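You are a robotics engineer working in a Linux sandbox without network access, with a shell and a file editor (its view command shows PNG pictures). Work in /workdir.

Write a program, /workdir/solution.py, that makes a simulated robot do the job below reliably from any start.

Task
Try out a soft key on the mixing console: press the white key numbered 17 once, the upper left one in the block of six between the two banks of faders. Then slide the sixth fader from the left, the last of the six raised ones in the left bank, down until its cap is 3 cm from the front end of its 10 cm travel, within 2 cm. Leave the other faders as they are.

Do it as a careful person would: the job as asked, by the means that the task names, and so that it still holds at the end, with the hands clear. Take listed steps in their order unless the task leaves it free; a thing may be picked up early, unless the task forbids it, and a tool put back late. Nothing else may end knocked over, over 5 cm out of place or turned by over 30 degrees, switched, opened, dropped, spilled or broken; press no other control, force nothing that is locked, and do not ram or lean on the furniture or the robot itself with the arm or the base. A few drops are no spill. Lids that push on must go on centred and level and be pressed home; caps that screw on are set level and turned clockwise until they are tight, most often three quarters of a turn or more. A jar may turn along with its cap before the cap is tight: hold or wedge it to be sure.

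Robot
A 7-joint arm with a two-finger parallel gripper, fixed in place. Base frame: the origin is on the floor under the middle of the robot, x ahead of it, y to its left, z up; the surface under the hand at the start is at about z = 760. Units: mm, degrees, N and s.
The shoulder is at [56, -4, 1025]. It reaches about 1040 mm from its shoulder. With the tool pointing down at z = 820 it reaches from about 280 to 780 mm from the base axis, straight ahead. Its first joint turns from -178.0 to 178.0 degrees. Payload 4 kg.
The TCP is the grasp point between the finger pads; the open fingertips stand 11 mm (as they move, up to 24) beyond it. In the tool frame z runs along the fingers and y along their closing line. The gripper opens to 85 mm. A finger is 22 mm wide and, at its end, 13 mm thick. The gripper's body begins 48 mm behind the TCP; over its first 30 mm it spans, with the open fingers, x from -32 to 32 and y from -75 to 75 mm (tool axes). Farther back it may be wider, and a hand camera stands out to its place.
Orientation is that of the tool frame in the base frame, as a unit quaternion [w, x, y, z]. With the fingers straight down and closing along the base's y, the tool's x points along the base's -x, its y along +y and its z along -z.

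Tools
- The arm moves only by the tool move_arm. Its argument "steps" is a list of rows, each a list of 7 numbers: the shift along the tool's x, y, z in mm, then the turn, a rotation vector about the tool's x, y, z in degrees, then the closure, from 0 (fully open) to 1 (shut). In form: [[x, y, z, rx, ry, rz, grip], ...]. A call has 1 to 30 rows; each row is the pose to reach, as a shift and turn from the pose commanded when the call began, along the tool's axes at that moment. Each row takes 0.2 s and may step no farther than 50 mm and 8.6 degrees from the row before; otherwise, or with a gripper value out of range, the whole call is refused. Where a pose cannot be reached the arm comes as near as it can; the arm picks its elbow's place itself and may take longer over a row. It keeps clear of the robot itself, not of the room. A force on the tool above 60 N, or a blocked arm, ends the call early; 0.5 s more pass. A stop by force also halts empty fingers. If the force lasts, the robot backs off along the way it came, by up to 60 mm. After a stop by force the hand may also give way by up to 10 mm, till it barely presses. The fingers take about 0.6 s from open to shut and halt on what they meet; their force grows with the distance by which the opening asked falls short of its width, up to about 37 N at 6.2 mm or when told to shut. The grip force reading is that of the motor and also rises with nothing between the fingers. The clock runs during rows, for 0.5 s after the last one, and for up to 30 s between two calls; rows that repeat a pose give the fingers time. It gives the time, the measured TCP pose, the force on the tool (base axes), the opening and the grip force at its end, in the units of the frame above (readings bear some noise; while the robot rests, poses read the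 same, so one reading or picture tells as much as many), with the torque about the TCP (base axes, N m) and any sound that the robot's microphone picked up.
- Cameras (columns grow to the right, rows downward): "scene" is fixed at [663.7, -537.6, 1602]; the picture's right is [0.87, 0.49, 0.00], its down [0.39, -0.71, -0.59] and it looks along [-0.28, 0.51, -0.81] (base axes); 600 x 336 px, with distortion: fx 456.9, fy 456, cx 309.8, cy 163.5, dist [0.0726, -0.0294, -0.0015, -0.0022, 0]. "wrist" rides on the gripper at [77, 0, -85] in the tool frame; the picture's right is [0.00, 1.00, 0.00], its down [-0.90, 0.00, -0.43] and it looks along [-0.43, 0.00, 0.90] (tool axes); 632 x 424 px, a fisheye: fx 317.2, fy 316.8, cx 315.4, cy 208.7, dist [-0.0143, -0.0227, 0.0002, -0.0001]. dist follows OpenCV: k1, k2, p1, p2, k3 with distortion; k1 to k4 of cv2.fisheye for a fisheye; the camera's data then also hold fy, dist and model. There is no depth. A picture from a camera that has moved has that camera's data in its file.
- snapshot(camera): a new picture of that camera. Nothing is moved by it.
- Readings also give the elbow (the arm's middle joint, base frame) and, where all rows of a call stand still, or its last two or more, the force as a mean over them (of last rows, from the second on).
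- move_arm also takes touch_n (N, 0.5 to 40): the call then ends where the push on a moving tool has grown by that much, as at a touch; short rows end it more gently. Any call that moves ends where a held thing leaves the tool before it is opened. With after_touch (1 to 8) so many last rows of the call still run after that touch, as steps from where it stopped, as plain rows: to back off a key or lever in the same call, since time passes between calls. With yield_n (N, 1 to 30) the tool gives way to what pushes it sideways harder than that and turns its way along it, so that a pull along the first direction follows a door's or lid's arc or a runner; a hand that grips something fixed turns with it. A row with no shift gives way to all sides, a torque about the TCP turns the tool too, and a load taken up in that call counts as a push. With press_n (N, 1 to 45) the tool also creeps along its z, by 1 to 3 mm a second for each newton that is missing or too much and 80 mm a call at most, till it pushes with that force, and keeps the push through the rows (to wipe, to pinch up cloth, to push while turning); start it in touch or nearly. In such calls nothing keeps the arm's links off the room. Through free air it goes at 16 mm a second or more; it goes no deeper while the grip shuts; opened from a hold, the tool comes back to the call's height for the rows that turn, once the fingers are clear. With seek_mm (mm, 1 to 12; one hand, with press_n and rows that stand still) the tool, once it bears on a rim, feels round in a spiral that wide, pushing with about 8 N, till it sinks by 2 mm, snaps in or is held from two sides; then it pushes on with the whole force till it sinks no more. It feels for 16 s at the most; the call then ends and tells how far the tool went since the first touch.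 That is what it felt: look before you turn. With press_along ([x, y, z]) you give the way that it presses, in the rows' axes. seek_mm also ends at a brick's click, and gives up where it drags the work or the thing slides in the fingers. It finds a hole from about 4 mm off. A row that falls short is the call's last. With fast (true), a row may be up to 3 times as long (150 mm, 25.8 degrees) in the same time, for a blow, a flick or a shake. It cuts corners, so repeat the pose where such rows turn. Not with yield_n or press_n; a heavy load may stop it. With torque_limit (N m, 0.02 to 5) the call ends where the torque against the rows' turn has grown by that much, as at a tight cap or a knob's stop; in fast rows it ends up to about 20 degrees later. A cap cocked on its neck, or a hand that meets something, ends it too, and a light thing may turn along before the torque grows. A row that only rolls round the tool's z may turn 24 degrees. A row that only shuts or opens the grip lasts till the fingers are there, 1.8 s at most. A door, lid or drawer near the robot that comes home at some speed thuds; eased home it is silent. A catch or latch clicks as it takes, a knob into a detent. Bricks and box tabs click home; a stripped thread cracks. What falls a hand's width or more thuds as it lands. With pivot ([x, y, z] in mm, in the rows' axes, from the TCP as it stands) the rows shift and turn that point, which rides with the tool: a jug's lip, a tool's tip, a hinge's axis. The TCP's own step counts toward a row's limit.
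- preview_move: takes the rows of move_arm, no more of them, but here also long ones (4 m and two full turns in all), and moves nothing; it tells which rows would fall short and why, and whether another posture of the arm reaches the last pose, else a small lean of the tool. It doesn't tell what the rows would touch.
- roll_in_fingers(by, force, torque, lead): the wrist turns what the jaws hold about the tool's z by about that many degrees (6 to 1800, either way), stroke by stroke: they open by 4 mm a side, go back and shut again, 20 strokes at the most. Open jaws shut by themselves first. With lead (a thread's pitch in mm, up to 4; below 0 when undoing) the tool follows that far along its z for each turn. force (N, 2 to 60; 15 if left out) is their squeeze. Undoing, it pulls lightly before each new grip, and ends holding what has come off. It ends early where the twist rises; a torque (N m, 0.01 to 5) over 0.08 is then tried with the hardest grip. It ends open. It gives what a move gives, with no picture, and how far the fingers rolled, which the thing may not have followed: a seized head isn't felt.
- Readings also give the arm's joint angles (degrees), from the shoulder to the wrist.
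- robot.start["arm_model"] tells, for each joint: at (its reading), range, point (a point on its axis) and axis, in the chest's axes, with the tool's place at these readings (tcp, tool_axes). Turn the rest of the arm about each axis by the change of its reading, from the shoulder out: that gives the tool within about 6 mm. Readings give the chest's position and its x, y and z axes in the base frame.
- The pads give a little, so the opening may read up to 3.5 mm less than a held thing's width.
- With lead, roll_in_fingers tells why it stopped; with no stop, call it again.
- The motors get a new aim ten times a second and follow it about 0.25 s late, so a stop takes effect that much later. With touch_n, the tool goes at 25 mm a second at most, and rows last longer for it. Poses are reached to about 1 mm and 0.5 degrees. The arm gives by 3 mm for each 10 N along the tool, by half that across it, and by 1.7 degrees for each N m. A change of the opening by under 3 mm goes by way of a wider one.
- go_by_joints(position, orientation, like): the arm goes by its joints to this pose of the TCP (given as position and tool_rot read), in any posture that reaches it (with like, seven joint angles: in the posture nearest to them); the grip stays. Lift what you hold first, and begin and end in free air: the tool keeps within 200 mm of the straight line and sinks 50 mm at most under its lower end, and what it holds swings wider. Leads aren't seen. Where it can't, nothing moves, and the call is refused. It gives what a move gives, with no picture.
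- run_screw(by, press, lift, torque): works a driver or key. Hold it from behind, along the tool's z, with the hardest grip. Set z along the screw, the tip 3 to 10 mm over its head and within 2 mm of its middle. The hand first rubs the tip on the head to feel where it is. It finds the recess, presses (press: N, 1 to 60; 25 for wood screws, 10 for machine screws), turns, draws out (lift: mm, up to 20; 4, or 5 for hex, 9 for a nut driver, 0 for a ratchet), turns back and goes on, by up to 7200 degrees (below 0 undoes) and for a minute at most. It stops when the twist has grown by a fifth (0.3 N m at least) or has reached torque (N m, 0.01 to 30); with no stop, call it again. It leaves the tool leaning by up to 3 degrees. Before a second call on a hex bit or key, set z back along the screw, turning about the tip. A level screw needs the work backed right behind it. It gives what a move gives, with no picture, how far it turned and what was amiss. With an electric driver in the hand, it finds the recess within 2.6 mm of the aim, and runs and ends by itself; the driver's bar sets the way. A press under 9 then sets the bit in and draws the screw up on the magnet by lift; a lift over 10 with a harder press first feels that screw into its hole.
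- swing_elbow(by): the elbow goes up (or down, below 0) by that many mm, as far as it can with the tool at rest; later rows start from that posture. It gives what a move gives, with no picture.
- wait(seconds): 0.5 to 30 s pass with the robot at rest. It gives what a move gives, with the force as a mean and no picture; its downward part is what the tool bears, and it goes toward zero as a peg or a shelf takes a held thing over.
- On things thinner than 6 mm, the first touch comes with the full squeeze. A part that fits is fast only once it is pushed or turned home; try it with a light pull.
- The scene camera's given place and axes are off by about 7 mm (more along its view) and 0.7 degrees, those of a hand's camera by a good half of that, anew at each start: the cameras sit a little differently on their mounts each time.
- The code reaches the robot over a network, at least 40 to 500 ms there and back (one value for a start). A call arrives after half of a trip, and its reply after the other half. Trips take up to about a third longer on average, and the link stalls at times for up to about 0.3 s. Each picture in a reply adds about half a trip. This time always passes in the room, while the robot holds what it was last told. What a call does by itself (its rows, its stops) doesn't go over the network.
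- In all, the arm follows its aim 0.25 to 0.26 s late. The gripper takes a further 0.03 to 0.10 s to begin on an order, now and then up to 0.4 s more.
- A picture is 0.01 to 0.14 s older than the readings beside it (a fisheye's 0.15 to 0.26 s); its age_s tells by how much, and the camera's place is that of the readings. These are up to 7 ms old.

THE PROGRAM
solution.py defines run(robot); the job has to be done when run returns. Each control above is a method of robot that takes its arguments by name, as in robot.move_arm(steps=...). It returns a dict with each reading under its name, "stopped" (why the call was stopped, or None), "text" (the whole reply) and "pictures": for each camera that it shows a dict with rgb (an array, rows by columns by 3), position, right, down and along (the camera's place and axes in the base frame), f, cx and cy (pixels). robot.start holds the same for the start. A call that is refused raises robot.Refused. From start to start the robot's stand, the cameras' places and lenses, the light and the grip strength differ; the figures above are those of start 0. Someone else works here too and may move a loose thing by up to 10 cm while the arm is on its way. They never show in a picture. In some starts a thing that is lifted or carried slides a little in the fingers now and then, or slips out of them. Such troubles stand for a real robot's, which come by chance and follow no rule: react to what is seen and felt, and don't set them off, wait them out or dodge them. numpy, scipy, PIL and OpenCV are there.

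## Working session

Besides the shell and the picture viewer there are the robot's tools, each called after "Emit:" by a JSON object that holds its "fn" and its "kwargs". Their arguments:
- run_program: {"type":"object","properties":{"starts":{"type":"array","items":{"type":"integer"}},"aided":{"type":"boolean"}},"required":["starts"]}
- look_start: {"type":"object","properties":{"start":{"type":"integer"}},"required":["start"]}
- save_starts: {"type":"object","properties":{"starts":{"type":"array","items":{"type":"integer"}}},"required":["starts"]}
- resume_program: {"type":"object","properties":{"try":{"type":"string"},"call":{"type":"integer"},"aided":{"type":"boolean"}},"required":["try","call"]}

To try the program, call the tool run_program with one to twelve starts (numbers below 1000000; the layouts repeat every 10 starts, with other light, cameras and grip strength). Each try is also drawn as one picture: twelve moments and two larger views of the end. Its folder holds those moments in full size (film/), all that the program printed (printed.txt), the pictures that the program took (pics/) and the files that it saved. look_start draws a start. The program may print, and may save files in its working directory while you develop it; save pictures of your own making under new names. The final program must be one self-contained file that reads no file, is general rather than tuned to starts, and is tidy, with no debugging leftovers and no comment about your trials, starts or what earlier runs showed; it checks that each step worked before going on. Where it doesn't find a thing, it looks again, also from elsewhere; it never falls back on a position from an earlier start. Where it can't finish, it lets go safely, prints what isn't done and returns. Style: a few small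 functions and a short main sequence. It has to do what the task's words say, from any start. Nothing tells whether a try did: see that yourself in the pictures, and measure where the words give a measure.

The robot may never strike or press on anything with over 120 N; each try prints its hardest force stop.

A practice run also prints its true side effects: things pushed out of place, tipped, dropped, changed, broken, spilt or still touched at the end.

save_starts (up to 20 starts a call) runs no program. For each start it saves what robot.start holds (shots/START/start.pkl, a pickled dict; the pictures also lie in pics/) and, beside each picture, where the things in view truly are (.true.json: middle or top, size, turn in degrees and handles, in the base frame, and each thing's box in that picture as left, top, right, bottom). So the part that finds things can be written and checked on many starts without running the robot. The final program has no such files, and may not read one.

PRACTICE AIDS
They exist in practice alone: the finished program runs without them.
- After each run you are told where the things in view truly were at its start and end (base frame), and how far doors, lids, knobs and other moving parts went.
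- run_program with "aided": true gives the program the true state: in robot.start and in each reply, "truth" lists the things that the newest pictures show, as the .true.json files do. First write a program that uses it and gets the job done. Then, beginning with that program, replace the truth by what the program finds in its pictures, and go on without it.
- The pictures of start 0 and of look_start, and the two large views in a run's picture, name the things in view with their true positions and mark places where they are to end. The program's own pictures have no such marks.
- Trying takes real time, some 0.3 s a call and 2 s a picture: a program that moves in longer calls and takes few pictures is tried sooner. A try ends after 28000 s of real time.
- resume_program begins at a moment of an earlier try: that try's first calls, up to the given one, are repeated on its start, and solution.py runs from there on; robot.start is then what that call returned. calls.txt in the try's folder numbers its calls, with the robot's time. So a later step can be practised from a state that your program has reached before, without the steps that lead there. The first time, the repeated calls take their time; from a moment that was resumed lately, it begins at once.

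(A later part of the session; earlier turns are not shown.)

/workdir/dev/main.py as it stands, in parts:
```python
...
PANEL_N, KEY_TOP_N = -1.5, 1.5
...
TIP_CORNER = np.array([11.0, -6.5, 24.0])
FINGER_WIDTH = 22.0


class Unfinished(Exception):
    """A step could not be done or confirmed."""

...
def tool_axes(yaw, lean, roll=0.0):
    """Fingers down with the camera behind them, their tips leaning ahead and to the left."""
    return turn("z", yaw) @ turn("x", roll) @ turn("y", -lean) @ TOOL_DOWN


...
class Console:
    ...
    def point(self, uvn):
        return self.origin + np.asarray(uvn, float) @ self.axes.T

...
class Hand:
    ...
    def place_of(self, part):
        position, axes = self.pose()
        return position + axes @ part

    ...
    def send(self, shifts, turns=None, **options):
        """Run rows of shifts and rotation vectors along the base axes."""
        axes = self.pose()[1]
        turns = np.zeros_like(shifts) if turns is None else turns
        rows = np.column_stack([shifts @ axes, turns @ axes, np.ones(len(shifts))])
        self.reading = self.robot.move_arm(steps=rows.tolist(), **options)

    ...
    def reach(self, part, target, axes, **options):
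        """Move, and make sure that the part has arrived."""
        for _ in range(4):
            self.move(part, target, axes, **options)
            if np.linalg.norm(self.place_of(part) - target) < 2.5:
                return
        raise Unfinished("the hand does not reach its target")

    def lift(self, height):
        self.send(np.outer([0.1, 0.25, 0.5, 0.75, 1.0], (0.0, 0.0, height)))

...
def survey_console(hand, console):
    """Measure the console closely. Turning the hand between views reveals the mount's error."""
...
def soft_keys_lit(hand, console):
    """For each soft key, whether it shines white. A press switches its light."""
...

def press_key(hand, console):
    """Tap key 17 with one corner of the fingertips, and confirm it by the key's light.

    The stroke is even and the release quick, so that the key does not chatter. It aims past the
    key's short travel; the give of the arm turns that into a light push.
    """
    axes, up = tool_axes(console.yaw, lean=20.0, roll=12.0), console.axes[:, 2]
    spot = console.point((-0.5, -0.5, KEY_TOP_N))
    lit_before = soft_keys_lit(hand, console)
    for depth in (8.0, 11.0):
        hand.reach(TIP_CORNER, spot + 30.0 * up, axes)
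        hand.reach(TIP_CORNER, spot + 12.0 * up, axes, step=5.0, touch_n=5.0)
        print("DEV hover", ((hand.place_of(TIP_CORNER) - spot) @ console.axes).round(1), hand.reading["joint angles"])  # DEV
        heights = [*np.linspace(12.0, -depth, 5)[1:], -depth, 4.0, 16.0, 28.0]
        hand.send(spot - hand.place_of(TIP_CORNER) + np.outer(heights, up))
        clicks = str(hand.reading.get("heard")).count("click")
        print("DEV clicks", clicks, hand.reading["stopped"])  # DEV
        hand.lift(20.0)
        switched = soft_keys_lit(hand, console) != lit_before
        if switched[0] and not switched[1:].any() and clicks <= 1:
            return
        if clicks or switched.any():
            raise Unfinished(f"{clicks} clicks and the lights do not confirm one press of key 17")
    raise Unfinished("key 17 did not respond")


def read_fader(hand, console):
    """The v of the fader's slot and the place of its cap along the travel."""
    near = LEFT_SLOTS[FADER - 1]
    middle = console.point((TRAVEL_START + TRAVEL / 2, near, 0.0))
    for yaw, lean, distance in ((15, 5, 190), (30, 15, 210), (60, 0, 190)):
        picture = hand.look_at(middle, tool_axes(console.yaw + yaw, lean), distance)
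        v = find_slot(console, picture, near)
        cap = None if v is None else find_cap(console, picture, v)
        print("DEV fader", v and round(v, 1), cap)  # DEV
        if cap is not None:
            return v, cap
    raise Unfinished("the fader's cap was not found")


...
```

Emit:
{"fn": "run_program", "kwargs": {"starts": [37,31,2], "aided": true}}

```text
start 37: the program ran to its end; ended at 782 s after 415 calls; force stops 0; side effects: none; picture: runs/028_start37/film.png
truly, at the start (base frame, mm): strip six fader middle [636.0, 82.0, 847.0], slid to 70.5 (shut 0.0, open 100.0)
truly, at the end (base frame, mm): soft seventeen key middle [679.0, -112.0, 845.0], slid to -0.0 (shut 0.0, open 2.0); strip six fader middle [636.0, 82.0, 847.0], slid to 70.5 (shut 0.0, open 100.0); soft eighteen key middle [664.0, -112.0, 843.0], slid to -0.0 (shut 0.0, open 2.0); soft nineteen key middle [679.0, -138.0, 845.0], slid to -0.0 (shut 0.0, open 2.0); soft twenty key middle [664.0, -138.0, 843.0], slid to -0.0 (shut 0.0, open 2.0); strip twelve solo key middle [713.0, -76.0, 849.0], slid to -0.0 (shut 0.0, open 2.0); route key middle [731.0, -138.0, 854.0], slid to -0.0 (shut 0.0, open 2.0); strip twelve select key middle [731.0, -76.0, 854.0], slid to -0.0 (shut 0.0, open 2.0); soft twenty-one key middle [679.0, -164.0, 845.0], slid to -0.0 (shut 0.0, open 2.0); strip twelve mute key middle [752.0, -76.0, 859.0], slid to -0.0 (shut 0.0, open 2.0); soft twenty-two key middle [664.0, -164.0, 843.0], slid to -0.0 (shut 0.0, open 2.0); strip eleven solo key middle [713.0, -49.0, 849.0], slid to -0.0 (shut 0.0, open 2.0); strip eleven select key middle [731.0, -49.0, 854.0], slid to -0.0 (shut 0.0, open 2.0); equaliser mode key middle [771.0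, -113.0, 864.0], slid to -0.0 (shut 0.0, open 2.0); strip twelve knob middle [780.0, -76.0, 875.0], turned to 0.0 degrees (shut 0.0, open 360.0); compressor mode key middle [771.0, -138.0, 864.0], slid to -0.0 (shut 0.0, open 2.0)
truly, parts that move: strip six fader slides from 0 (shut) to 100 (open) mm: 70.5 at the start, 70.5 to 70.5 on the way, 70.5 at the end; strip twelve fader slides from 0 (shut) to 100 (open) mm: -0 at the start, -0 to -0 on the way, -0 at the end; strip thirteen fader slides from 0 (shut) to 100 (open) mm: -0 at the start, -0 to -0 on the way, -0 at the end; strip eleven fader slides from 0 (shut) to 100 (open) mm: -0 at the start, -0 to -0 on the way, -0 at the end; strip fourteen fader slides from 0 (shut) to 100 (open) mm: -0 at the start, -0 to -0 on the way, -0 at the end; strip ten fader slides from 0 (shut) to 100 (open) mm: -0 at the start, -0 to -0 on the way, -0 at the end; strip fifteen fader slides from 0 (shut) to 100 (open) mm: -0 at the start, -0 to -0 on the way, -0 at the end; strip nine fader slides from 0 (shut) to 100 (open) mm: -0 at the start, -0 to -0 on the way, -0 at the end
[ 679.6 -110.1  844.9]
v45d16 0/160 stops 0  [-13.5, 40.1, 9.5, 80.3, -32.4, 49.4, -142.4]
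v45d12 0/160 stops 0  [-10.5, 39.9, 13.8, 80.8, -35.3, 50.0, -140.7]

start 31: the program ran to its end; ended at 894 s after 415 calls; force stops 0; side effects: none; picture: runs/028_start31/film.png
truly, at the start (base frame, mm): strip six fader middle [636.0, 82.0, 847.0], slid to 70.5 (shut 0.0, open 100.0); strip thirteen fader middle [566.0, -198.0, 842.0], slid to -0.0 (shut 0.0, open 100.0); strip fourteen fader middle [566.0, -224.0, 842.0], slid to -0.0 (shut 0.0, open 100.0); strip fifteen fader middle [566.0, -250.0, 842.0], slid to -0.0 (shut 0.0, open 100.0); strip twelve fader middle [566.0, -75.0, 842.0], slid to -0.0 (shut 0.0, open 100.0); strip sixteen fader middle [566.0, -277.0, 842.0], slid to -0.0 (shut 0.0, open 100.0); strip eleven fader middle [566.0, -49.0, 842.0], slid to -0.0 (shut 0.0, open 100.0); strip seventeen fader middle [566.0, -303.0, 842.0], slid to -0.0 (shut 0.0, open 100.0)
truly, at the end (base frame, mm): soft seventeen key middle [679.0, -111.0, 845.0], slid to -0.0 (shut 0.0, open 2.0); strip six fader middle [636.0, 82.0, 847.0], slid to 70.5 (shut 0.0, open 100.0); soft eighteen key middle [664.0, -111.0, 843.0], slid to -0.0 (shut 0.0, open 2.0); soft nineteen key middle [679.0, -137.0, 845.0], slid to -0.0 (shut 0.0, open 2.0); soft twenty key middle [664.0, -137.0, 843.0], slid to -0.0 (shut 0.0, open 2.0); route key middle [731.0, -138.0, 854.0], slid to -0.0 (shut 0.0, open 2.0); strip twelve solo key middle [713.0, -75.0, 849.0], slid to -0.0 (shut 0.0, open 2.0); strip twelve select key middle [731.0, -75.0, 854.0], slid to -0.0 (shut 0.0, open 2.0); soft twenty-one key middle [679.0, -163.0, 845.0], slid to -0.0 (shut 0.0, open 2.0); soft twenty-two key middle [664.0, -163.0, 843.0], slid to -0.0 (shut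 0.0, open 2.0); strip twelve mute key middle [752.0, -75.0, 859.0], slid to -0.0 (shut 0.0, open 2.0); strip eleven solo key middle [713.0, -49.0, 849.0], slid to -0.0 (shut 0.0, open 2.0); equaliser mode key middle [771.0, -112.0, 864.0], slid to -0.0 (shut 0.0, open 2.0); strip eleven select key middle [731.0, -49.0, 854.0], slid to -0.0 (shut 0.0, open 2.0); compressor mode key middle [771.0, -138.0, 864.0], slid to -0.0 (shut 0.0, open 2.0); strip twelve knob middle [780.0, -75.0, 875.0], turned to 0.0 degrees (shut 0.0, open 360.0)
truly, parts that move: strip six fader slides from 0 (shut) to 100 (open) mm: 70.5 at the start, 70.5 to 70.5 on the way, 70.5 at the end; strip thirteen fader slides from 0 (shut) to 100 (open) mm: -0 at the start, -0 to -0 on the way, -0 at the end; strip fourteen fader slides from 0 (shut) to 100 (open) mm: -0 at the start, -0 to -0 on the way, -0 at the end; strip fifteen fader slides from 0 (shut) to 100 (open) mm: -0 at the start, -0 to -0 on the way, -0 at the end; strip twelve fader slides from 0 (shut) to 100 (open) mm: -0 at the start, -0 to -0 on the way, -0 at the end; strip sixteen fader slides from 0 (shut) to 100 (open) mm: -0 at the start, -0 to -0 on the way, -0 at the end; strip eleven fader slides from 0 (shut) to 100 (open) mm: -0 at the start, -0 to -0 on the way, -0 at the end; strip seventeen fader slides from 0 (shut) to 100 (open) mm: -0 at the start, -0 to -0 on the way, -0 at the end
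[ 679.8 -112.9  845.4]
v45d16 1/160 stops 0 2 [-12.7, 40.0, 10.3, 80.1, -32.2, 49.2, -143.6]
v45d12 0/160 stops 0  [-10.9, 40.1, 13.5, 80.5, -35.1, 49.9, -141.9]

start 2: the program ran to its end; ended at 787 s after 415 calls; force stops 0; side effects: none; picture: runs/028_start2/film.png
truly, at the start (base frame, mm): soft seventeen key middle [679.0, -162.0, 845.0], slid to -0.0 (shut 0.0, open 2.0); strip six fader middle [636.0, 32.0, 847.0], slid to 70.5 (shut 0.0, open 100.0); strip eleven fader middle [566.0, -99.0, 842.0], slid to -0.0 (shut 0.0, open 100.0); strip ten fader middle [566.0, -73.0, 842.0], slid to -0.0 (shut 0.0, open 100.0); strip twelve fader middle [566.0, -126.0, 842.0], slid to -0.0 (shut 0.0, open 100.0); strip nine fader middle [566.0, -47.0, 842.0], slid to -0.0 (shut 0.0, open 100.0); strip eight fader middle [566.0, -21.0, 842.0], slid to -0.0 (shut 0.0, open 100.0); strip seven fader middle [566.0, 5.0, 842.0], slid to -0.0 (shut 0.0, open 100.0); right layer d key middle [564.0, -213.0, 836.0], slid to -0.0 (shut 0.0, open 2.0); strip thirteen fader middle [566.0, -248.0, 842.0], slid to -0.0 (shut 0.0, open 100.0); right layer c key middle [583.0, -213.0, 838.0], slid to -0.0 (shut 0.0, open 2.0); right layer b key middle [602.0, -213.0, 839.0], slid to -0.0 (shut 0.0, open 2.0); strip fourteen fader middle [566.0, -274.0, 842.0], slid to -0.0 (shut 0.0, open 100.0); right layer a key middle [621.0, -213.0, 840.0], slid to -0.0 (shut 0.0, open 2.0); strip fifteen fader middle [566.0, -301.0, 842.0], slid to -0.0 (shut 0.0, open 100.0); soft eighteen key middle [664.0, -162.0, 843.0], slid to -0.0 (shut 0.0, open 2.0)
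truly, at the end (base frame, mm): soft seventeen key middle [679.0, -162.0, 845.0], slid to -0.0 (shut 0.0, open 2.0); strip six fader middle [636.0, 32.0, 847.0], slid to 70.5 (shut 0.0, open 100.0); soft eighteen key middle [664.0, -162.0, 843.0], slid to -0.0 (shut 0.0, open 2.0); soft nineteen key middle [679.0, -188.0, 845.0], slid to -0.0 (shut 0.0, open 2.0); soft twenty key middle [664.0, -188.0, 843.0], slid to -0.0 (shut 0.0, open 2.0); route key middle [731.0, -188.0, 854.0], slid to -0.0 (shut 0.0, open 2.0); strip twelve solo key middle [713.0, -126.0, 849.0], slid to -0.0 (shut 0.0, open 2.0); strip twelve select key middle [731.0, -126.0, 854.0], slid to -0.0 (shut 0.0, open 2.0); soft twenty-one key middle [679.0, -214.0, 845.0], slid to -0.0 (shut 0.0, open 2.0); soft twenty-two key middle [664.0, -214.0, 843.0], slid to -0.0 (shut 0.0, open 2.0); strip twelve mute key middle [752.0, -126.0, 859.0], slid to -0.0 (shut 0.0, open 2.0); equaliser mode key middle [771.0, -163.0, 864.0], slid to -0.0 (shut 0.0, open 2.0); strip eleven solo key middle [713.0, -99.0, 849.0], slid to -0.0 (shut 0.0, open 2.0); strip eleven select key middle [731.0, -99.0, 854.0], slid to -0.0 (shut 0.0, open 2.0); compressor mode key middle [771.0, -188.0, 864.0], slid to -0.0 (shut 0.0, open 2.0); strip twelve knob middle [780.0, -126.0, 875.0], turned to 0.0 degrees (shut 0.0, open 360.0)
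truly, parts that move: soft seventeen key slides from 0 (shut) to 2 (open) mm: -0 at the start, -0 to -0 on the way, -0 at the end; strip six fader slides from 0 (shut) to 100 (open) mm: 70.5 at the start, 70.5 to 70.5 on the way, 70.5 at the end; strip eleven fader slides from 0 (shut) to 100 (open) mm: -0 at the start, -0 to -0 on the way, -0 at the end; strip ten fader slides from 0 (shut) to 100 (open) mm: -0 at the start, -0 to -0 on the way, -0 at the end; strip twelve fader slides from 0 (shut) to 100 (open) mm: -0 at the start, -0 to -0 on the way, -0 at the end; strip nine fader slides from 0 (shut) to 100 (open) mm: -0 at the start, -0 to -0 on the way, -0 at the end; strip eight fader slides from 0 (shut) to 100 (open) mm: -0 at the start, -0 to -0 on the way, -0 at the end; strip seven fader slides from 0 (shut) to 100 (open) mm: -0 at the start, -0 to -0 on the way, -0 at the end
[ 679.7 -161.6  845. ]
v45d16 0/160 stops 0  [-17.3, 42.2, 11.2, 76.4, -33.5, 53.0, -138.6]
v45d12 1/160 stops 0 2 [-16.3, 42.0, 13.3, 76.3, -35.2, 53.7, -137.7]
```

```bash
cd /workdir && python - <<'EOF'
import re
s=open('dev/main.py').read()
a=s.index('def press_key(hand, console):'); b=s.index('def read_fader(')
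new='''def tap_key(hand, console):
    """Tap key 17 with one corner of the fingertips; gives the number of clicks heard.

    The stroke is brisk and the release quick, so that the key does not chatter. It aims past the
    key's short travel; the give of the arm turns that into a push.
    """
    axes, up = tool_axes(console.yaw, lean=20.0, roll=12.0), console.axes[:, 2]
    spot = console.point((-0.5, -0.5, KEY_TOP_N))
    hand.reach(TIP_CORNER, spot + 35.0 * up, axes)
    hand.reach(TIP_CORNER, spot + TAP_HEIGHTS[0] * up, axes, step=5.0, touch_n=5.0)
    print("DEV hover", ((hand.place_of(TIP_CORNER) - spot) @ console.axes).round(1), hand.reading["joint angles"])  # DEV
    hand.send(spot - hand.place_of(TIP_CORNER) + np.outer(TAP_HEIGHTS, up))
    clicks = str(hand.reading.get("heard")).count("click")
    print("DEV clicks", clicks, hand.reading["stopped"])  # DEV
    hand.lift(20.0)
    return clicks


def press_key(hand, console):
    """Press key 17 and confirm it by its light. Only a tap without any response is repeated."""
    for _ in range(2):
        lit_before = soft_keys_lit(hand, console)
        clicks = tap_key(hand, console)
        switched = soft_keys_lit(hand, console) != lit_before
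        if switched[0] and not switched[1:].any() and clicks <= 1:
            return
        if clicks or switched.any():
            raise Unfinished(f"key 17 was tapped, but the clicks ({clicks}) and the switched "
                             f"lights ({switched.sum()}) do not confirm a single press")
        console = survey_console(hand, console)
    raise Unfinished("key 17 did not respond")


'''
s=s[:a]+new+s[b:]
s=s.replace('''FINGER_WIDTH = 22.0
''','''FINGER_WIDTH = 22.0

# The fingertip's height over the key, row by row, in mm.
TAP_HEIGHTS = (24.0, 15.0, 6.0, -3.0, -12.0, 33.0, 33.0)
''')
open('dev/main.py','w').write(s)
EOF
grep -v '# DEV' dev/main.py > solution.py && cp solution.py dev/final2.py && python -c "import solution" && grep -c DEV solution.py; wc -l solution.py; awk 'length>100' solution.py; python -m pyflakes solution.py 2>&1 | head; diff dev/final.py solution.py
```

```text
0
381 solution.py
python3.13: No module named pyflakes
28a29,31
> # The fingertip's height over the key, row by row, in mm.
> TAP_HEIGHTS = (24.0, 15.0, 6.0, -3.0, -12.0, 33.0, 33.0)
> 
290,291c293,294
< def press_key(hand, console):
<     """Tap key 17 with one corner of the fingertips, and confirm it by the key's light.
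---
> def tap_key(hand, console):
>     """Tap key 17 with one corner of the fingertips; gives the number of clicks heard.
293,294c296,297
<     The stroke is even and the release quick, so that the key does not chatter. It aims past the
<     key's short travel; the give of the arm turns that into a light push.
---
>     The stroke is brisk and the release quick, so that the key does not chatter. It aims past the
>     key's short travel; the give of the arm turns that into a push.
298,305c301,313
<     lit_before = soft_keys_lit(hand, console)
<     for depth in (8.0, 11.0):
<         hand.reach(TIP_CORNER, spot + 30.0 * up, axes)
<         hand.reach(TIP_CORNER, spot + 12.0 * up, axes, step=5.0, touch_n=5.0)
<         heights = [*np.linspace(12.0, -depth, 5)[1:], -depth, 4.0, 16.0, 28.0]
<         hand.send(spot - hand.place_of(TIP_CORNER) + np.outer(heights, up))
<         clicks = str(hand.reading.get("heard")).count("click")
<         hand.lift(20.0)
---
>     hand.reach(TIP_CORNER, spot + 35.0 * up, axes)
>     hand.reach(TIP_CORNER, spot + TAP_HEIGHTS[0] * up, axes, step=5.0, touch_n=5.0)
>     hand.send(spot - hand.place_of(TIP_CORNER) + np.outer(TAP_HEIGHTS, up))
>     clicks = str(hand.reading.get("heard")).count("click")
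>     hand.lift(20.0)
>     return clicks
> 
> 
> def press_key(hand, console):
>     """Press key 17 and confirm it by its light. Only a tap without any response is repeated."""
>     for _ in range(2):
>         lit_before = soft_keys_lit(hand, console)
>         clicks = tap_key(hand, console)
310c318,320
<             raise Unfinished(f"{clicks} clicks and the lights do not confirm one press of key 17")
---
>             raise Unfinished(f"key 17 was tapped, but the clicks ({clicks}) and the switched "
>                              f"lights ({switched.sum()}) do not confirm a single press")
>         console = survey_console(hand, console)
```

Emit:
{"fn": "run_program", "kwargs": {"starts": [130450,271821,314152,577213,662604,141425,173206,223607,299798,161809,693146,866023]}}

```text
start 130450: the program ran to its end; ended at 44 s after 29 calls; force stops 0; side effects: none; picture: runs/029_start130450/film.png
truly, at the start (base frame, mm): soft seventeen key middle [679.0, -211.0, 845.0], slid to -0.0 (shut 0.0, open 2.0); strip six fader middle [636.0, -18.0, 847.0], slid to 70.5 (shut 0.0, open 100.0); strip sixteen fader middle [566.0, -377.0, 842.0], slid to -0.0 (shut 0.0, open 100.0); strip fifteen fader middle [566.0, -350.0, 842.0], slid to -0.0 (shut 0.0, open 100.0); strip seventeen fader middle [566.0, -403.0, 842.0], slid to -0.0 (shut 0.0, open 100.0); strip fourteen fader middle [566.0, -324.0, 842.0], slid to -0.0 (shut 0.0, open 100.0); strip eighteen fader middle [566.0, -429.0, 842.0], slid to -0.0 (shut 0.0, open 100.0); strip thirteen fader middle [566.0, -298.0, 842.0], slid to -0.0 (shut 0.0, open 100.0); strip nineteen fader middle [566.0, -455.0, 842.0], slid to -0.0 (shut 0.0, open 100.0); right layer d key middle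 [564.0, -262.0, 836.0], slid to -0.0 (shut 0.0, open 2.0); strip twenty fader middle [566.0, -481.0, 842.0], slid to -0.0 (shut 0.0, open 100.0); strip twenty-one fader middle [566.0, -508.0, 842.0], slid to -0.0 (shut 0.0, open 100.0); right layer c key middle [583.0, -262.0, 838.0], slid to -0.0 (shut 0.0, open 2.0); strip twenty-two fader middle [566.0, -534.0, 842.0], slid to -0.0 (shut 0.0, open 100.0)
truly, at the end (base frame, mm): soft seventeen key middle [679.0, -211.0, 845.0], slid to -0.0 (shut 0.0, open 2.0); strip six fader middle [597.0, -18.0, 844.0], slid to 31.0 (shut 0.0, open 100.0); strip five fader middle [636.0, 8.0, 847.0], slid to 70.5 (shut 0.0, open 100.0); strip four fader middle [635.0, 34.0, 847.0], slid to 69.0 (shut 0.0, open 100.0); strip six solo key middle [713.0, -18.0, 849.0], slid to -0.0 (shut 0.0, open 2.0); strip five solo key middle [713.0, 8.0, 849.0], slid to -0.0 (shut 0.0, open 2.0); strip six select key middle [731.0, -18.0, 854.0], slid to -0.0 (shut 0.0, open 2.0); strip seven solo key middle [713.0, -44.0, 849.0], slid to -0.0 (shut 0.0, open 2.0); strip three fader middle [638.0, 60.0, 847.0], slid to 72.0 (shut 0.0, open 100.0); strip four solo key middle [713.0, 34.0, 849.0], slid to -0.0 (shut 0.0, open 2.0); strip seven select key middle [731.0, -44.0, 854.0], slid to -0.0 (shut 0.0, open 2.0); strip four select key middle [731.0, 34.0, 854.0], slid to -0.0 (shut 0.0, open 2.0); strip six mute key middle [752.0, -18.0, 859.0], slid to -0.0 (shut 0.0, open 2.0); strip five mute key middle [752.0, 8.0, 859.0], slid to -0.0 (shut 0.0, open 2.0); strip eight solo key middle [713.0, -71.0, 849.0], slid to -0.0 (shut 0.0, open 2.0); strip three solo key middle [713.0, 60.0, 849.0], slid to -0.0 (shut 0.0, open 2.0)
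truly, parts that move: soft seventeen key slides from 0 (shut) to 2 (open) mm: -0 at the start, -0 to -0 on the way, -0 at the end; strip six fader slides from 0 (shut) to 100 (open) mm: 70.5 at the start, 31 to 70.5 on the way, 31 at the end; strip sixteen fader slides from 0 (shut) to 100 (open) mm: -0 at the start, -0 to -0 on the way, -0 at the end; strip fifteen fader slides from 0 (shut) to 100 (open) mm: -0 at the start, -0 to -0 on the way, -0 at the end; strip seventeen fader slides from 0 (shut) to 100 (open) mm: -0 at the start, -0 to -0 on the way, -0 at the end; strip fourteen fader slides from 0 (shut) to 100 (open) mm: -0 at the start, -0 to -0 on the way, -0 at the end; strip eighteen fader slides from 0 (shut) to 100 (open) mm: -0 at the start, -0 to -0 on the way, -0 at the end; strip thirteen fader slides from 0 (shut) to 100 (open) mm: -0 at the start, -0 to -0 on the way, -0 at the end
Done: key 17 pressed once, fader 6 at 32 mm.

start 271821: the program ran to its end; ended at 56 s after 28 calls; force stops 0; side effects: none; picture: runs/029_start271821/film.png
truly, at the start (base frame, mm): soft seventeen key middle [679.0, -112.0, 845.0], slid to -0.0 (shut 0.0, open 2.0); strip six fader middle [636.0, 82.0, 847.0], slid to 70.5 (shut 0.0, open 100.0); strip one fader middle [632.0, 213.0, 847.0], slid to 66.0 (shut 0.0, open 100.0); strip two fader middle [626.0, 186.0, 847.0], slid to 60.0 (shut 0.0, open 100.0); strip three fader middle [638.0, 160.0, 847.0], slid to 72.0 (shut 0.0, open 100.0); strip seven fader middle [566.0, 55.0, 842.0], slid to -0.0 (shut 0.0, open 100.0); strip four fader middle [635.0, 134.0, 847.0], slid to 69.0 (shut 0.0, open 100.0)
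truly, at the end (base frame, mm): soft seventeen key middle [679.0, -112.0, 845.0], slid to -0.0 (shut 0.0, open 2.0); strip six fader middle [597.0, 82.0, 845.0], slid to 31.1 (shut 0.0, open 100.0); strip five fader middle [636.0, 108.0, 847.0], slid to 70.5 (shut 0.0, open 100.0); strip four fader middle [635.0, 134.0, 847.0], slid to 69.0 (shut 0.0, open 100.0); strip six solo key middle [713.0, 82.0, 849.0], slid to -0.0 (shut 0.0, open 2.0); strip five solo key middle [713.0, 108.0, 849.0], slid to -0.0 (shut 0.0, open 2.0); strip six select key middle [731.0, 82.0, 854.0], slid to -0.0 (shut 0.0, open 2.0); strip seven solo key middle [713.0, 55.0, 849.0], slid to -0.0 (shut 0.0, open 2.0); strip five select key middle [731.0, 108.0, 854.0], slid to -0.0 (shut 0.0, open 2.0); strip three fader middle [638.0, 160.0, 847.0], slid to 72.0 (shut 0.0, open 100.0); strip four solo key middle [713.0, 134.0, 849.0], slid to -0.0 (shut 0.0, open 2.0); strip seven select key middle [731.0, 55.0, 854.0], slid to -0.0 (shut 0.0, open 2.0); strip four select key middle [731.0, 134.0, 854.0], slid to -0.0 (shut 0.0, open 2.0); strip six mute key middle [752.0, 82.0, 859.0], slid to -0.0 (shut 0.0, open 2.0); strip five mute key middle [752.0, 108.0, 859.0], slid to -0.0 (shut 0.0, open 2.0); strip eight solo key middle [713.0, 29.0, 849.0], slid to -0.0 (shut 0.0, open 2.0)
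truly, parts that move: soft seventeen key slides from 0 (shut) to 2 (open) mm: -0 at the start, -0 to -0 on the way, -0 at the end; strip six fader slides from 0 (shut) to 100 (open) mm: 70.5 at the start, 31.1 to 70.5 on the way, 31.1 at the end; strip one fader slides from 0 (shut) to 100 (open) mm: 66 at the start, 66 to 66 on the way, 66 at the end; strip two fader slides from 0 (shut) to 100 (open) mm: 60 at the start, 60 to 60 on the way, 60 at the end; strip three fader slides from 0 (shut) to 100 (open) mm: 72 at the start, 72 to 72 on the way, 72 at the end; strip seven fader slides from 0 (shut) to 100 (open) mm: -0 at the start, -0 to -0 on the way, -0 at the end; strip four fader slides from 0 (shut) to 100 (open) mm: 69 at the start, 69 to 69 on the way, 69 at the end; strip twelve fader slides from 0 (shut) to 100 (open) mm: -0 at the start, -0 to -0 on the way, -0 at the end
Done: key 17 pressed once, fader 6 at 31 mm.

start 314152: the program ran to its end; ended at 58 s after 29 calls; force stops 0; side effects: none; picture: runs/029_start314152/film.png
truly, at the start (base frame, mm): soft seventeen key middle [679.0, -162.0, 845.0], slid to -0.0 (shut 0.0, open 2.0); strip six fader middle [636.0, 32.0, 847.0], slid to 70.5 (shut 0.0, open 100.0); left layer d key middle [564.0, 208.0, 836.0], slid to -0.0 (shut 0.0, open 2.0); left layer c key middle [583.0, 208.0, 838.0], slid to -0.0 (shut 0.0, open 2.0); strip two fader middle [626.0, 136.0, 847.0], slid to 60.0 (shut 0.0, open 100.0); left layer b key middle [602.0, 208.0, 839.0], slid to -0.0 (shut 0.0, open 2.0); strip seven fader middle [566.0, 5.0, 842.0], slid to -0.0 (shut 0.0, open 100.0); strip one fader middle [632.0, 163.0, 847.0], slid to 66.0 (shut 0.0, open 100.0); strip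 three fader middle [638.0, 110.0, 847.0], slid to 72.0 (shut 0.0, open 100.0); strip four fader middle [635.0, 84.0, 847.0], slid to 69.0 (shut 0.0, open 100.0); strip eight fader middle [566.0, -21.0, 842.0], slid to -0.0 (shut 0.0, open 100.0); strip five fader middle [636.0, 58.0, 847.0], slid to 70.5 (shut 0.0, open 100.0); strip nine fader middle [566.0, -47.0, 842.0], slid to -0.0 (shut 0.0, open 100.0); strip ten fader middle [566.0, -73.0, 842.0], slid to -0.0 (shut 0.0, open 100.0); strip two solo key middle [713.0, 136.0, 849.0], slid to -0.0 (shut 0.0, open 2.0); strip three solo key middle [713.0, 110.0, 849.0], slid to -0.0 (shut 0.0, open 2.0)
truly, at the end (base frame, mm): soft seventeen key middle [679.0, -162.0, 845.0], slid to -0.0 (shut 0.0, open 2.0); strip six fader middle [595.0, 32.0, 844.0], slid to 28.8 (shut 0.0, open 100.0); strip five fader middle [636.0, 58.0, 847.0], slid to 70.5 (shut 0.0, open 100.0); strip four fader middle [635.0, 84.0, 847.0], slid to 69.0 (shut 0.0, open 100.0); strip six solo key middle [713.0, 32.0, 849.0], slid to -0.0 (shut 0.0, open 2.0); strip five solo key middle [713.0, 58.0, 849.0], slid to -0.0 (shut 0.0, open 2.0); strip six select key middle [731.0, 32.0, 854.0], slid to -0.0 (shut 0.0, open 2.0); strip seven solo key middle [713.0, 5.0, 849.0], slid to -0.0 (shut 0.0, open 2.0); strip five select key middle [731.0, 58.0, 854.0], slid to -0.0 (shut 0.0, open 2.0); strip three fader middle [638.0, 110.0, 847.0], slid to 72.0 (shut 0.0, open 100.0); strip four solo key middle [713.0, 84.0, 849.0], slid to -0.0 (shut 0.0, open 2.0); strip seven select key middle [731.0, 5.0, 854.0], slid to -0.0 (shut 0.0, open 2.0); strip four select key middle [731.0, 84.0, 854.0], slid to -0.0 (shut 0.0, open 2.0); strip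 six mute key middle [752.0, 32.0, 859.0], slid to -0.0 (shut 0.0, open 2.0); strip five mute key middle [752.0, 58.0, 859.0], slid to -0.0 (shut 0.0, open 2.0); strip eight solo key middle [713.0, -21.0, 849.0], slid to -0.0 (shut 0.0, open 2.0)
truly, parts that move: soft seventeen key slides from 0 (shut) to 2 (open) mm: -0 at the start, -0 to -0 on the way, -0 at the end; strip six fader slides from 0 (shut) to 100 (open) mm: 70.5 at the start, 28.8 to 70.5 on the way, 28.8 at the end; left layer d key slides from 0 (shut) to 2 (open) mm: -0 at the start, -0 to -0 on the way, -0 at the end; left layer c key slides from 0 (shut) to 2 (open) mm: -0 at the start, -0 to -0 on the way, -0 at the end; strip two fader slides from 0 (shut) to 100 (open) mm: 60 at the start, 60 to 60 on the way, 60 at the end; left layer b key slides from 0 (shut) to 2 (open) mm: -0 at the start, -0 to -0 on the way, -0 at the end; strip seven fader slides from 0 (shut) to 100 (open) mm: -0 at the start, -0 to -0 on the way, -0 at the end; strip one fader slides from 0 (shut) to 100 (open) mm: 66 at the start, 66 to 66 on the way, 66 at the end
Done: key 17 pressed once, fader 6 at 31 mm.

start 577213: the program ran to its end; ended at 44 s after 27 calls; force stops 0; side effects: none; picture: runs/029_start577213/film.png
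truly, at the start (base frame, mm): soft seventeen key middle [679.0, -211.0, 845.0], slid to -0.0 (shut 0.0, open 2.0); strip six fader middle [636.0, -18.0, 847.0], slid to 70.5 (shut 0.0, open 100.0); strip nine fader middle [566.0, -97.0, 842.0], slid to -0.0 (shut 0.0, open 100.0); strip eight fader middle [566.0, -71.0, 842.0], slid to -0.0 (shut 0.0, open 100.0); strip ten fader middle [566.0, -123.0, 842.0], slid to -0.0 (shut 0.0, open 100.0); strip seven fader middle [566.0, -44.0, 842.0], slid to -0.0 (shut 0.0, open 100.0); strip eleven fader middle [566.0, -149.0, 842.0], slid to -0.0 (shut 0.0, open 100.0); strip twelve fader middle [566.0, -175.0, 842.0], slid to -0.0 (shut 0.0, open 100.0)
truly, at the end (base frame, mm): soft seventeen key middle [679.0, -211.0, 845.0], slid to -0.0 (shut 0.0, open 2.0); strip six fader middle [595.0, -18.0, 844.0], slid to 29.2 (shut 0.0, open 100.0); strip five fader middle [636.0, 8.0, 847.0], slid to 70.5 (shut 0.0, open 100.0); strip four fader middle [635.0, 34.0, 847.0], slid to 69.0 (shut 0.0, open 100.0); strip six solo key middle [713.0, -18.0, 849.0], slid to -0.0 (shut 0.0, open 2.0); strip five solo key middle [713.0, 8.0, 849.0], slid to -0.0 (shut 0.0, open 2.0); strip seven solo key middle [713.0, -44.0, 849.0], slid to -0.0 (shut 0.0, open 2.0); strip six select key middle [731.0, -18.0, 854.0], slid to -0.0 (shut 0.0, open 2.0); strip five select key middle [731.0, 8.0, 854.0], slid to -0.0 (shut 0.0, open 2.0); strip three fader middle [638.0, 60.0, 847.0], slid to 72.0 (shut 0.0, open 100.0); strip four solo key middle [713.0, 34.0, 849.0], slid to -0.0 (shut 0.0, open 2.0); strip seven select key middle [731.0, -44.0, 854.0], slid to -0.0 (shut 0.0, open 2.0); strip four select key middle [731.0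, 34.0, 854.0], slid to -0.0 (shut 0.0, open 2.0); strip six mute key middle [752.0, -18.0, 859.0], slid to -0.0 (shut 0.0, open 2.0); strip eight solo key middle [713.0, -71.0, 849.0], slid to -0.0 (shut 0.0, open 2.0); strip five mute key middle [752.0, 8.0, 859.0], slid to -0.0 (shut 0.0, open 2.0)
truly, parts that move: soft seventeen key slides from 0 (shut) to 2 (open) mm: -0 at the start, -0 to -0 on the way, -0 at the end; strip six fader slides from 0 (shut) to 100 (open) mm: 70.5 at the start, 29.2 to 70.5 on the way, 29.2 at the end; strip nine fader slides from 0 (shut) to 100 (open) mm: -0 at the start, -0 to -0 on the way, -0 at the end; strip eight fader slides from 0 (shut) to 100 (open) mm: -0 at the start, -0 to -0 on the way, -0 at the end; strip ten fader slides from 0 (shut) to 100 (open) mm: -0 at the start, -0 to -0 on the way, -0 at the end; strip seven fader slides from 0 (shut) to 100 (open) mm: -0 at the start, -0 to -0 on the way, -0 at the end; strip eleven fader slides from 0 (shut) to 100 (open) mm: -0 at the start, -0 to -0 on the way, -0 at the end; strip twelve fader slides from 0 (shut) to 100 (open) mm: -0 at the start, -0 to -0 on the way, -0 at the end
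Done: key 17 pressed once, fader 6 at 30 mm.

start 662604: the program ran to its end; ended at 40 s after 27 calls; force stops 0; side effects: none; picture: runs/029_start662604/film.png
truly, at the start (base frame, mm): soft seventeen key middle [679.0, -112.0, 845.0], slid to -0.0 (shut 0.0, open 2.0); strip six fader middle [636.0, 82.0, 847.0], slid to 70.5 (shut 0.0, open 100.0); strip seventeen fader middle [566.0, -303.0, 842.0], slid to -0.0 (shut 0.0, open 100.0); strip sixteen fader middle [566.0, -277.0, 842.0], slid to -0.0 (shut 0.0, open 100.0); strip eighteen fader middle [566.0, -329.0, 842.0], slid to -0.0 (shut 0.0, open 100.0); strip fifteen fader middle [566.0, -251.0, 842.0], slid to -0.0 (shut 0.0, open 100.0); strip nineteen fader middle [566.0, -355.0, 842.0], slid to -0.0 (shut 0.0, open 100.0); strip fourteen fader middle [566.0, -224.0, 842.0], slid to -0.0 (shut 0.0, open 100.0); strip twenty fader middle [566.0, -382.0, 842.0], slid to -0.0 (shut 0.0, open 100.0); strip thirteen fader middle [566.0, -198.0, 842.0], slid to -0.0 (shut 0.0, open 100.0); strip twenty-one fader middle [566.0, -408.0, 842.0], slid to -0.0 (shut 0.0, open 100.0); right layer d key middle [564.0, -163.0, 836.0], slid to -0.0 (shut 0.0, open 2.0); strip twenty-two fader middle [566.0, -434.0, 842.0], slid to -0.0 (shut 0.0, open 100.0); right layer c key middle [583.0, -163.0, 838.0], slid to -0.0 (shut 0.0, open 2.0); strip twenty-three fader middle [566.0, -460.0, 842.0], slid to -0.0 (shut 0.0, open 100.0); right layer b key middle [602.0, -163.0, 839.0], slid to -0.0 (shut 0.0, open 2.0)
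truly, at the end (base frame, mm): soft seventeen key middle [679.0, -112.0, 845.0], slid to -0.0 (shut 0.0, open 2.0); strip six fader middle [595.0, 82.0, 844.0], slid to 28.8 (shut 0.0, open 100.0); strip five fader middle [636.0, 108.0, 847.0], slid to 70.5 (shut 0.0, open 100.0); strip four fader middle [635.0, 134.0, 847.0], slid to 69.0 (shut 0.0, open 100.0); strip six solo key middle [713.0, 82.0, 849.0], slid to -0.0 (shut 0.0, open 2.0); strip five solo key middle [713.0, 108.0, 849.0], slid to -0.0 (shut 0.0, open 2.0); strip seven solo key middle [713.0, 55.0, 849.0], slid to -0.0 (shut 0.0, open 2.0); strip six select key middle [731.0, 82.0, 854.0], slid to -0.0 (shut 0.0, open 2.0); strip five select key middle [731.0, 108.0, 854.0], slid to -0.0 (shut 0.0, open 2.0); strip three fader middle [638.0, 160.0, 847.0], slid to 72.0 (shut 0.0, open 100.0); strip four solo key middle [713.0, 134.0, 849.0], slid to -0.0 (shut 0.0, open 2.0); strip seven select key middle [731.0, 55.0, 854.0], slid to -0.0 (shut 0.0, open 2.0); strip four select key middle [731.0, 134.0, 854.0], slid to -0.0 (shut 0.0, open 2.0); strip six mute key middle [752.0, 82.0, 859.0], slid to -0.0 (shut 0.0, open 2.0); strip eight solo key middle [713.0, 29.0, 849.0], slid to -0.0 (shut 0.0, open 2.0); strip seven mute key middle [752.0, 55.0, 859.0], slid to -0.0 (shut 0.0, open 2.0)
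truly, parts that move: soft seventeen key slides from 0 (shut) to 2 (open) mm: -0 at the start, -0 to -0 on the way, -0 at the end; strip six fader slides from 0 (shut) to 100 (open) mm: 70.5 at the start, 28.8 to 70.5 on the way, 28.8 at the end; strip seventeen fader slides from 0 (shut) to 100 (open) mm: -0 at the start, -0 to -0 on the way, -0 at the end; strip sixteen fader slides from 0 (shut) to 100 (open) mm: -0 at the start, -0 to -0 on the way, -0 at the end; strip eighteen fader slides from 0 (shut) to 100 (open) mm: -0 at the start, -0 to -0 on the way, -0 at the end; strip fifteen fader slides from 0 (shut) to 100 (open) mm: -0 at the start, -0 to -0 on the way, -0 at the end; strip nineteen fader slides from 0 (shut) to 100 (open) mm: -0 at the start, -0 to -0 on the way, -0 at the end; strip fourteen fader slides from 0 (shut) to 100 (open) mm: -0 at the start, -0 to -0 on the way, -0 at the end
Done: key 17 pressed once, fader 6 at 32 mm.

start 141425: the program ran to its end; ended at 41 s after 27 calls; force stops 0; side effects: none; picture: runs/029_start141425/film.png
truly, at the start (base frame, mm): soft seventeen key middle [679.0, -162.0, 845.0], slid to -0.0 (shut 0.0, open 2.0); strip six fader middle [636.0, 32.0, 847.0], slid to 70.5 (shut 0.0, open 100.0); strip eleven fader middle [566.0, -99.0, 842.0], slid to -0.0 (shut 0.0, open 100.0); strip ten fader middle [566.0, -73.0, 842.0], slid to -0.0 (shut 0.0, open 100.0); strip twelve fader middle [566.0, -126.0, 842.0], slid to -0.0 (shut 0.0, open 100.0); strip nine fader middle [566.0, -47.0, 842.0], slid to -0.0 (shut 0.0, open 100.0); strip eight fader middle [566.0, -21.0, 842.0], slid to -0.0 (shut 0.0, open 100.0); strip seven fader middle [566.0, 5.0, 842.0], slid to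 -0.0 (shut 0.0, open 100.0); right layer d key middle [564.0, -213.0, 836.0], slid to -0.0 (shut 0.0, open 2.0); right layer c key middle [583.0, -213.0, 838.0], slid to -0.0 (shut 0.0, open 2.0); strip thirteen fader middle [566.0, -248.0, 842.0], slid to -0.0 (shut 0.0, open 100.0); right layer b key middle [602.0, -213.0, 839.0], slid to -0.0 (shut 0.0, open 2.0); right layer a key middle [621.0, -213.0, 840.0], slid to -0.0 (shut 0.0, open 2.0); strip fourteen fader middle [566.0, -274.0, 842.0], slid to -0.0 (shut 0.0, open 100.0); soft eighteen key middle [664.0, -162.0, 843.0], slid to -0.0 (shut 0.0, open 2.0); soft twenty key middle [664.0, -188.0, 843.0], slid to -0.0 (shut 0.0, open 2.0)
truly, at the end (base frame, mm): soft seventeen key middle [679.0, -162.0, 845.0], slid to -0.0 (shut 0.0, open 2.0); strip six fader middle [595.0, 32.0, 844.0], slid to 28.8 (shut 0.0, open 100.0); strip five fader middle [636.0, 58.0, 847.0], slid to 70.5 (shut 0.0, open 100.0); strip four fader middle [635.0, 84.0, 847.0], slid to 69.0 (shut 0.0, open 100.0); strip six solo key middle [713.0, 32.0, 849.0], slid to -0.0 (shut 0.0, open 2.0); strip five solo key middle [713.0, 58.0, 849.0], slid to -0.0 (shut 0.0, open 2.0); strip seven solo key middle [713.0, 5.0, 849.0], slid to -0.0 (shut 0.0, open 2.0); strip six select key middle [731.0, 32.0, 854.0], slid to -0.0 (shut 0.0, open 2.0); strip five select key middle [731.0, 58.0, 854.0], slid to -0.0 (shut 0.0, open 2.0); strip three fader middle [638.0, 110.0, 847.0], slid to 72.0 (shut 0.0, open 100.0); strip four solo key middle [713.0, 84.0, 849.0], slid to -0.0 (shut 0.0, open 2.0); strip seven select key middle [731.0, 5.0, 854.0], slid to -0.0 (shut 0.0, open 2.0); strip four select key middle [731.0, 84.0, 854.0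], slid to -0.0 (shut 0.0, open 2.0); strip six mute key middle [752.0, 32.0, 859.0], slid to -0.0 (shut 0.0, open 2.0); strip eight solo key middle [713.0, -21.0, 849.0], slid to -0.0 (shut 0.0, open 2.0); strip seven mute key middle [752.0, 5.0, 859.0], slid to -0.0 (shut 0.0, open 2.0)
truly, parts that move: soft seventeen key slides from 0 (shut) to 2 (open) mm: -0 at the start, -0 to -0 on the way, -0 at the end; strip six fader slides from 0 (shut) to 100 (open) mm: 70.5 at the start, 28.8 to 70.5 on the way, 28.8 at the end; strip eleven fader slides from 0 (shut) to 100 (open) mm: -0 at the start, -0 to -0 on the way, -0 at the end; strip ten fader slides from 0 (shut) to 100 (open) mm: -0 at the start, -0 to -0 on the way, -0 at the end; strip twelve fader slides from 0 (shut) to 100 (open) mm: -0 at the start, -0 to -0 on the way, -0 at the end; strip nine fader slides from 0 (shut) to 100 (open) mm: -0 at the start, -0 to -0 on the way, -0 at the end; strip eight fader slides from 0 (shut) to 100 (open) mm: -0 at the start, -0 to -0 on the way, -0 at the end; strip seven fader slides from 0 (shut) to 100 (open) mm: -0 at the start, -0 to -0 on the way, -0 at the end
Done: key 17 pressed once, fader 6 at 29 mm.

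start 173206: the program ran to its end; ended at 54 s after 27 calls; force stops 0; side effects: none; picture: runs/029_start173206/film.png
truly, at the start (base frame, mm): soft seventeen key middle [679.0, -212.0, 845.0], slid to -0.0 (shut 0.0, open 2.0); strip six fader middle [636.0, -18.0, 847.0], slid to 70.5 (shut 0.0, open 100.0); strip one fader middle [632.0, 113.0, 847.0], slid to 66.0 (shut 0.0, open 100.0); strip two fader middle [626.0, 86.0, 847.0], slid to 60.0 (shut 0.0, open 100.0); strip three fader middle [638.0, 60.0, 847.0], slid to 72.0 (shut 0.0, open 100.0); strip four fader middle [635.0, 34.0, 847.0], slid to 69.0 (shut 0.0, open 100.0); strip seven fader middle [566.0, -45.0, 842.0], slid to -0.0 (shut 0.0, open 100.0); strip five fader middle [636.0, 8.0, 847.0], slid to 70.5 (shut 0.0, open 100.0); strip eight fader middle [566.0, -71.0, 842.0], slid to -0.0 (shut 0.0, open 100.0)
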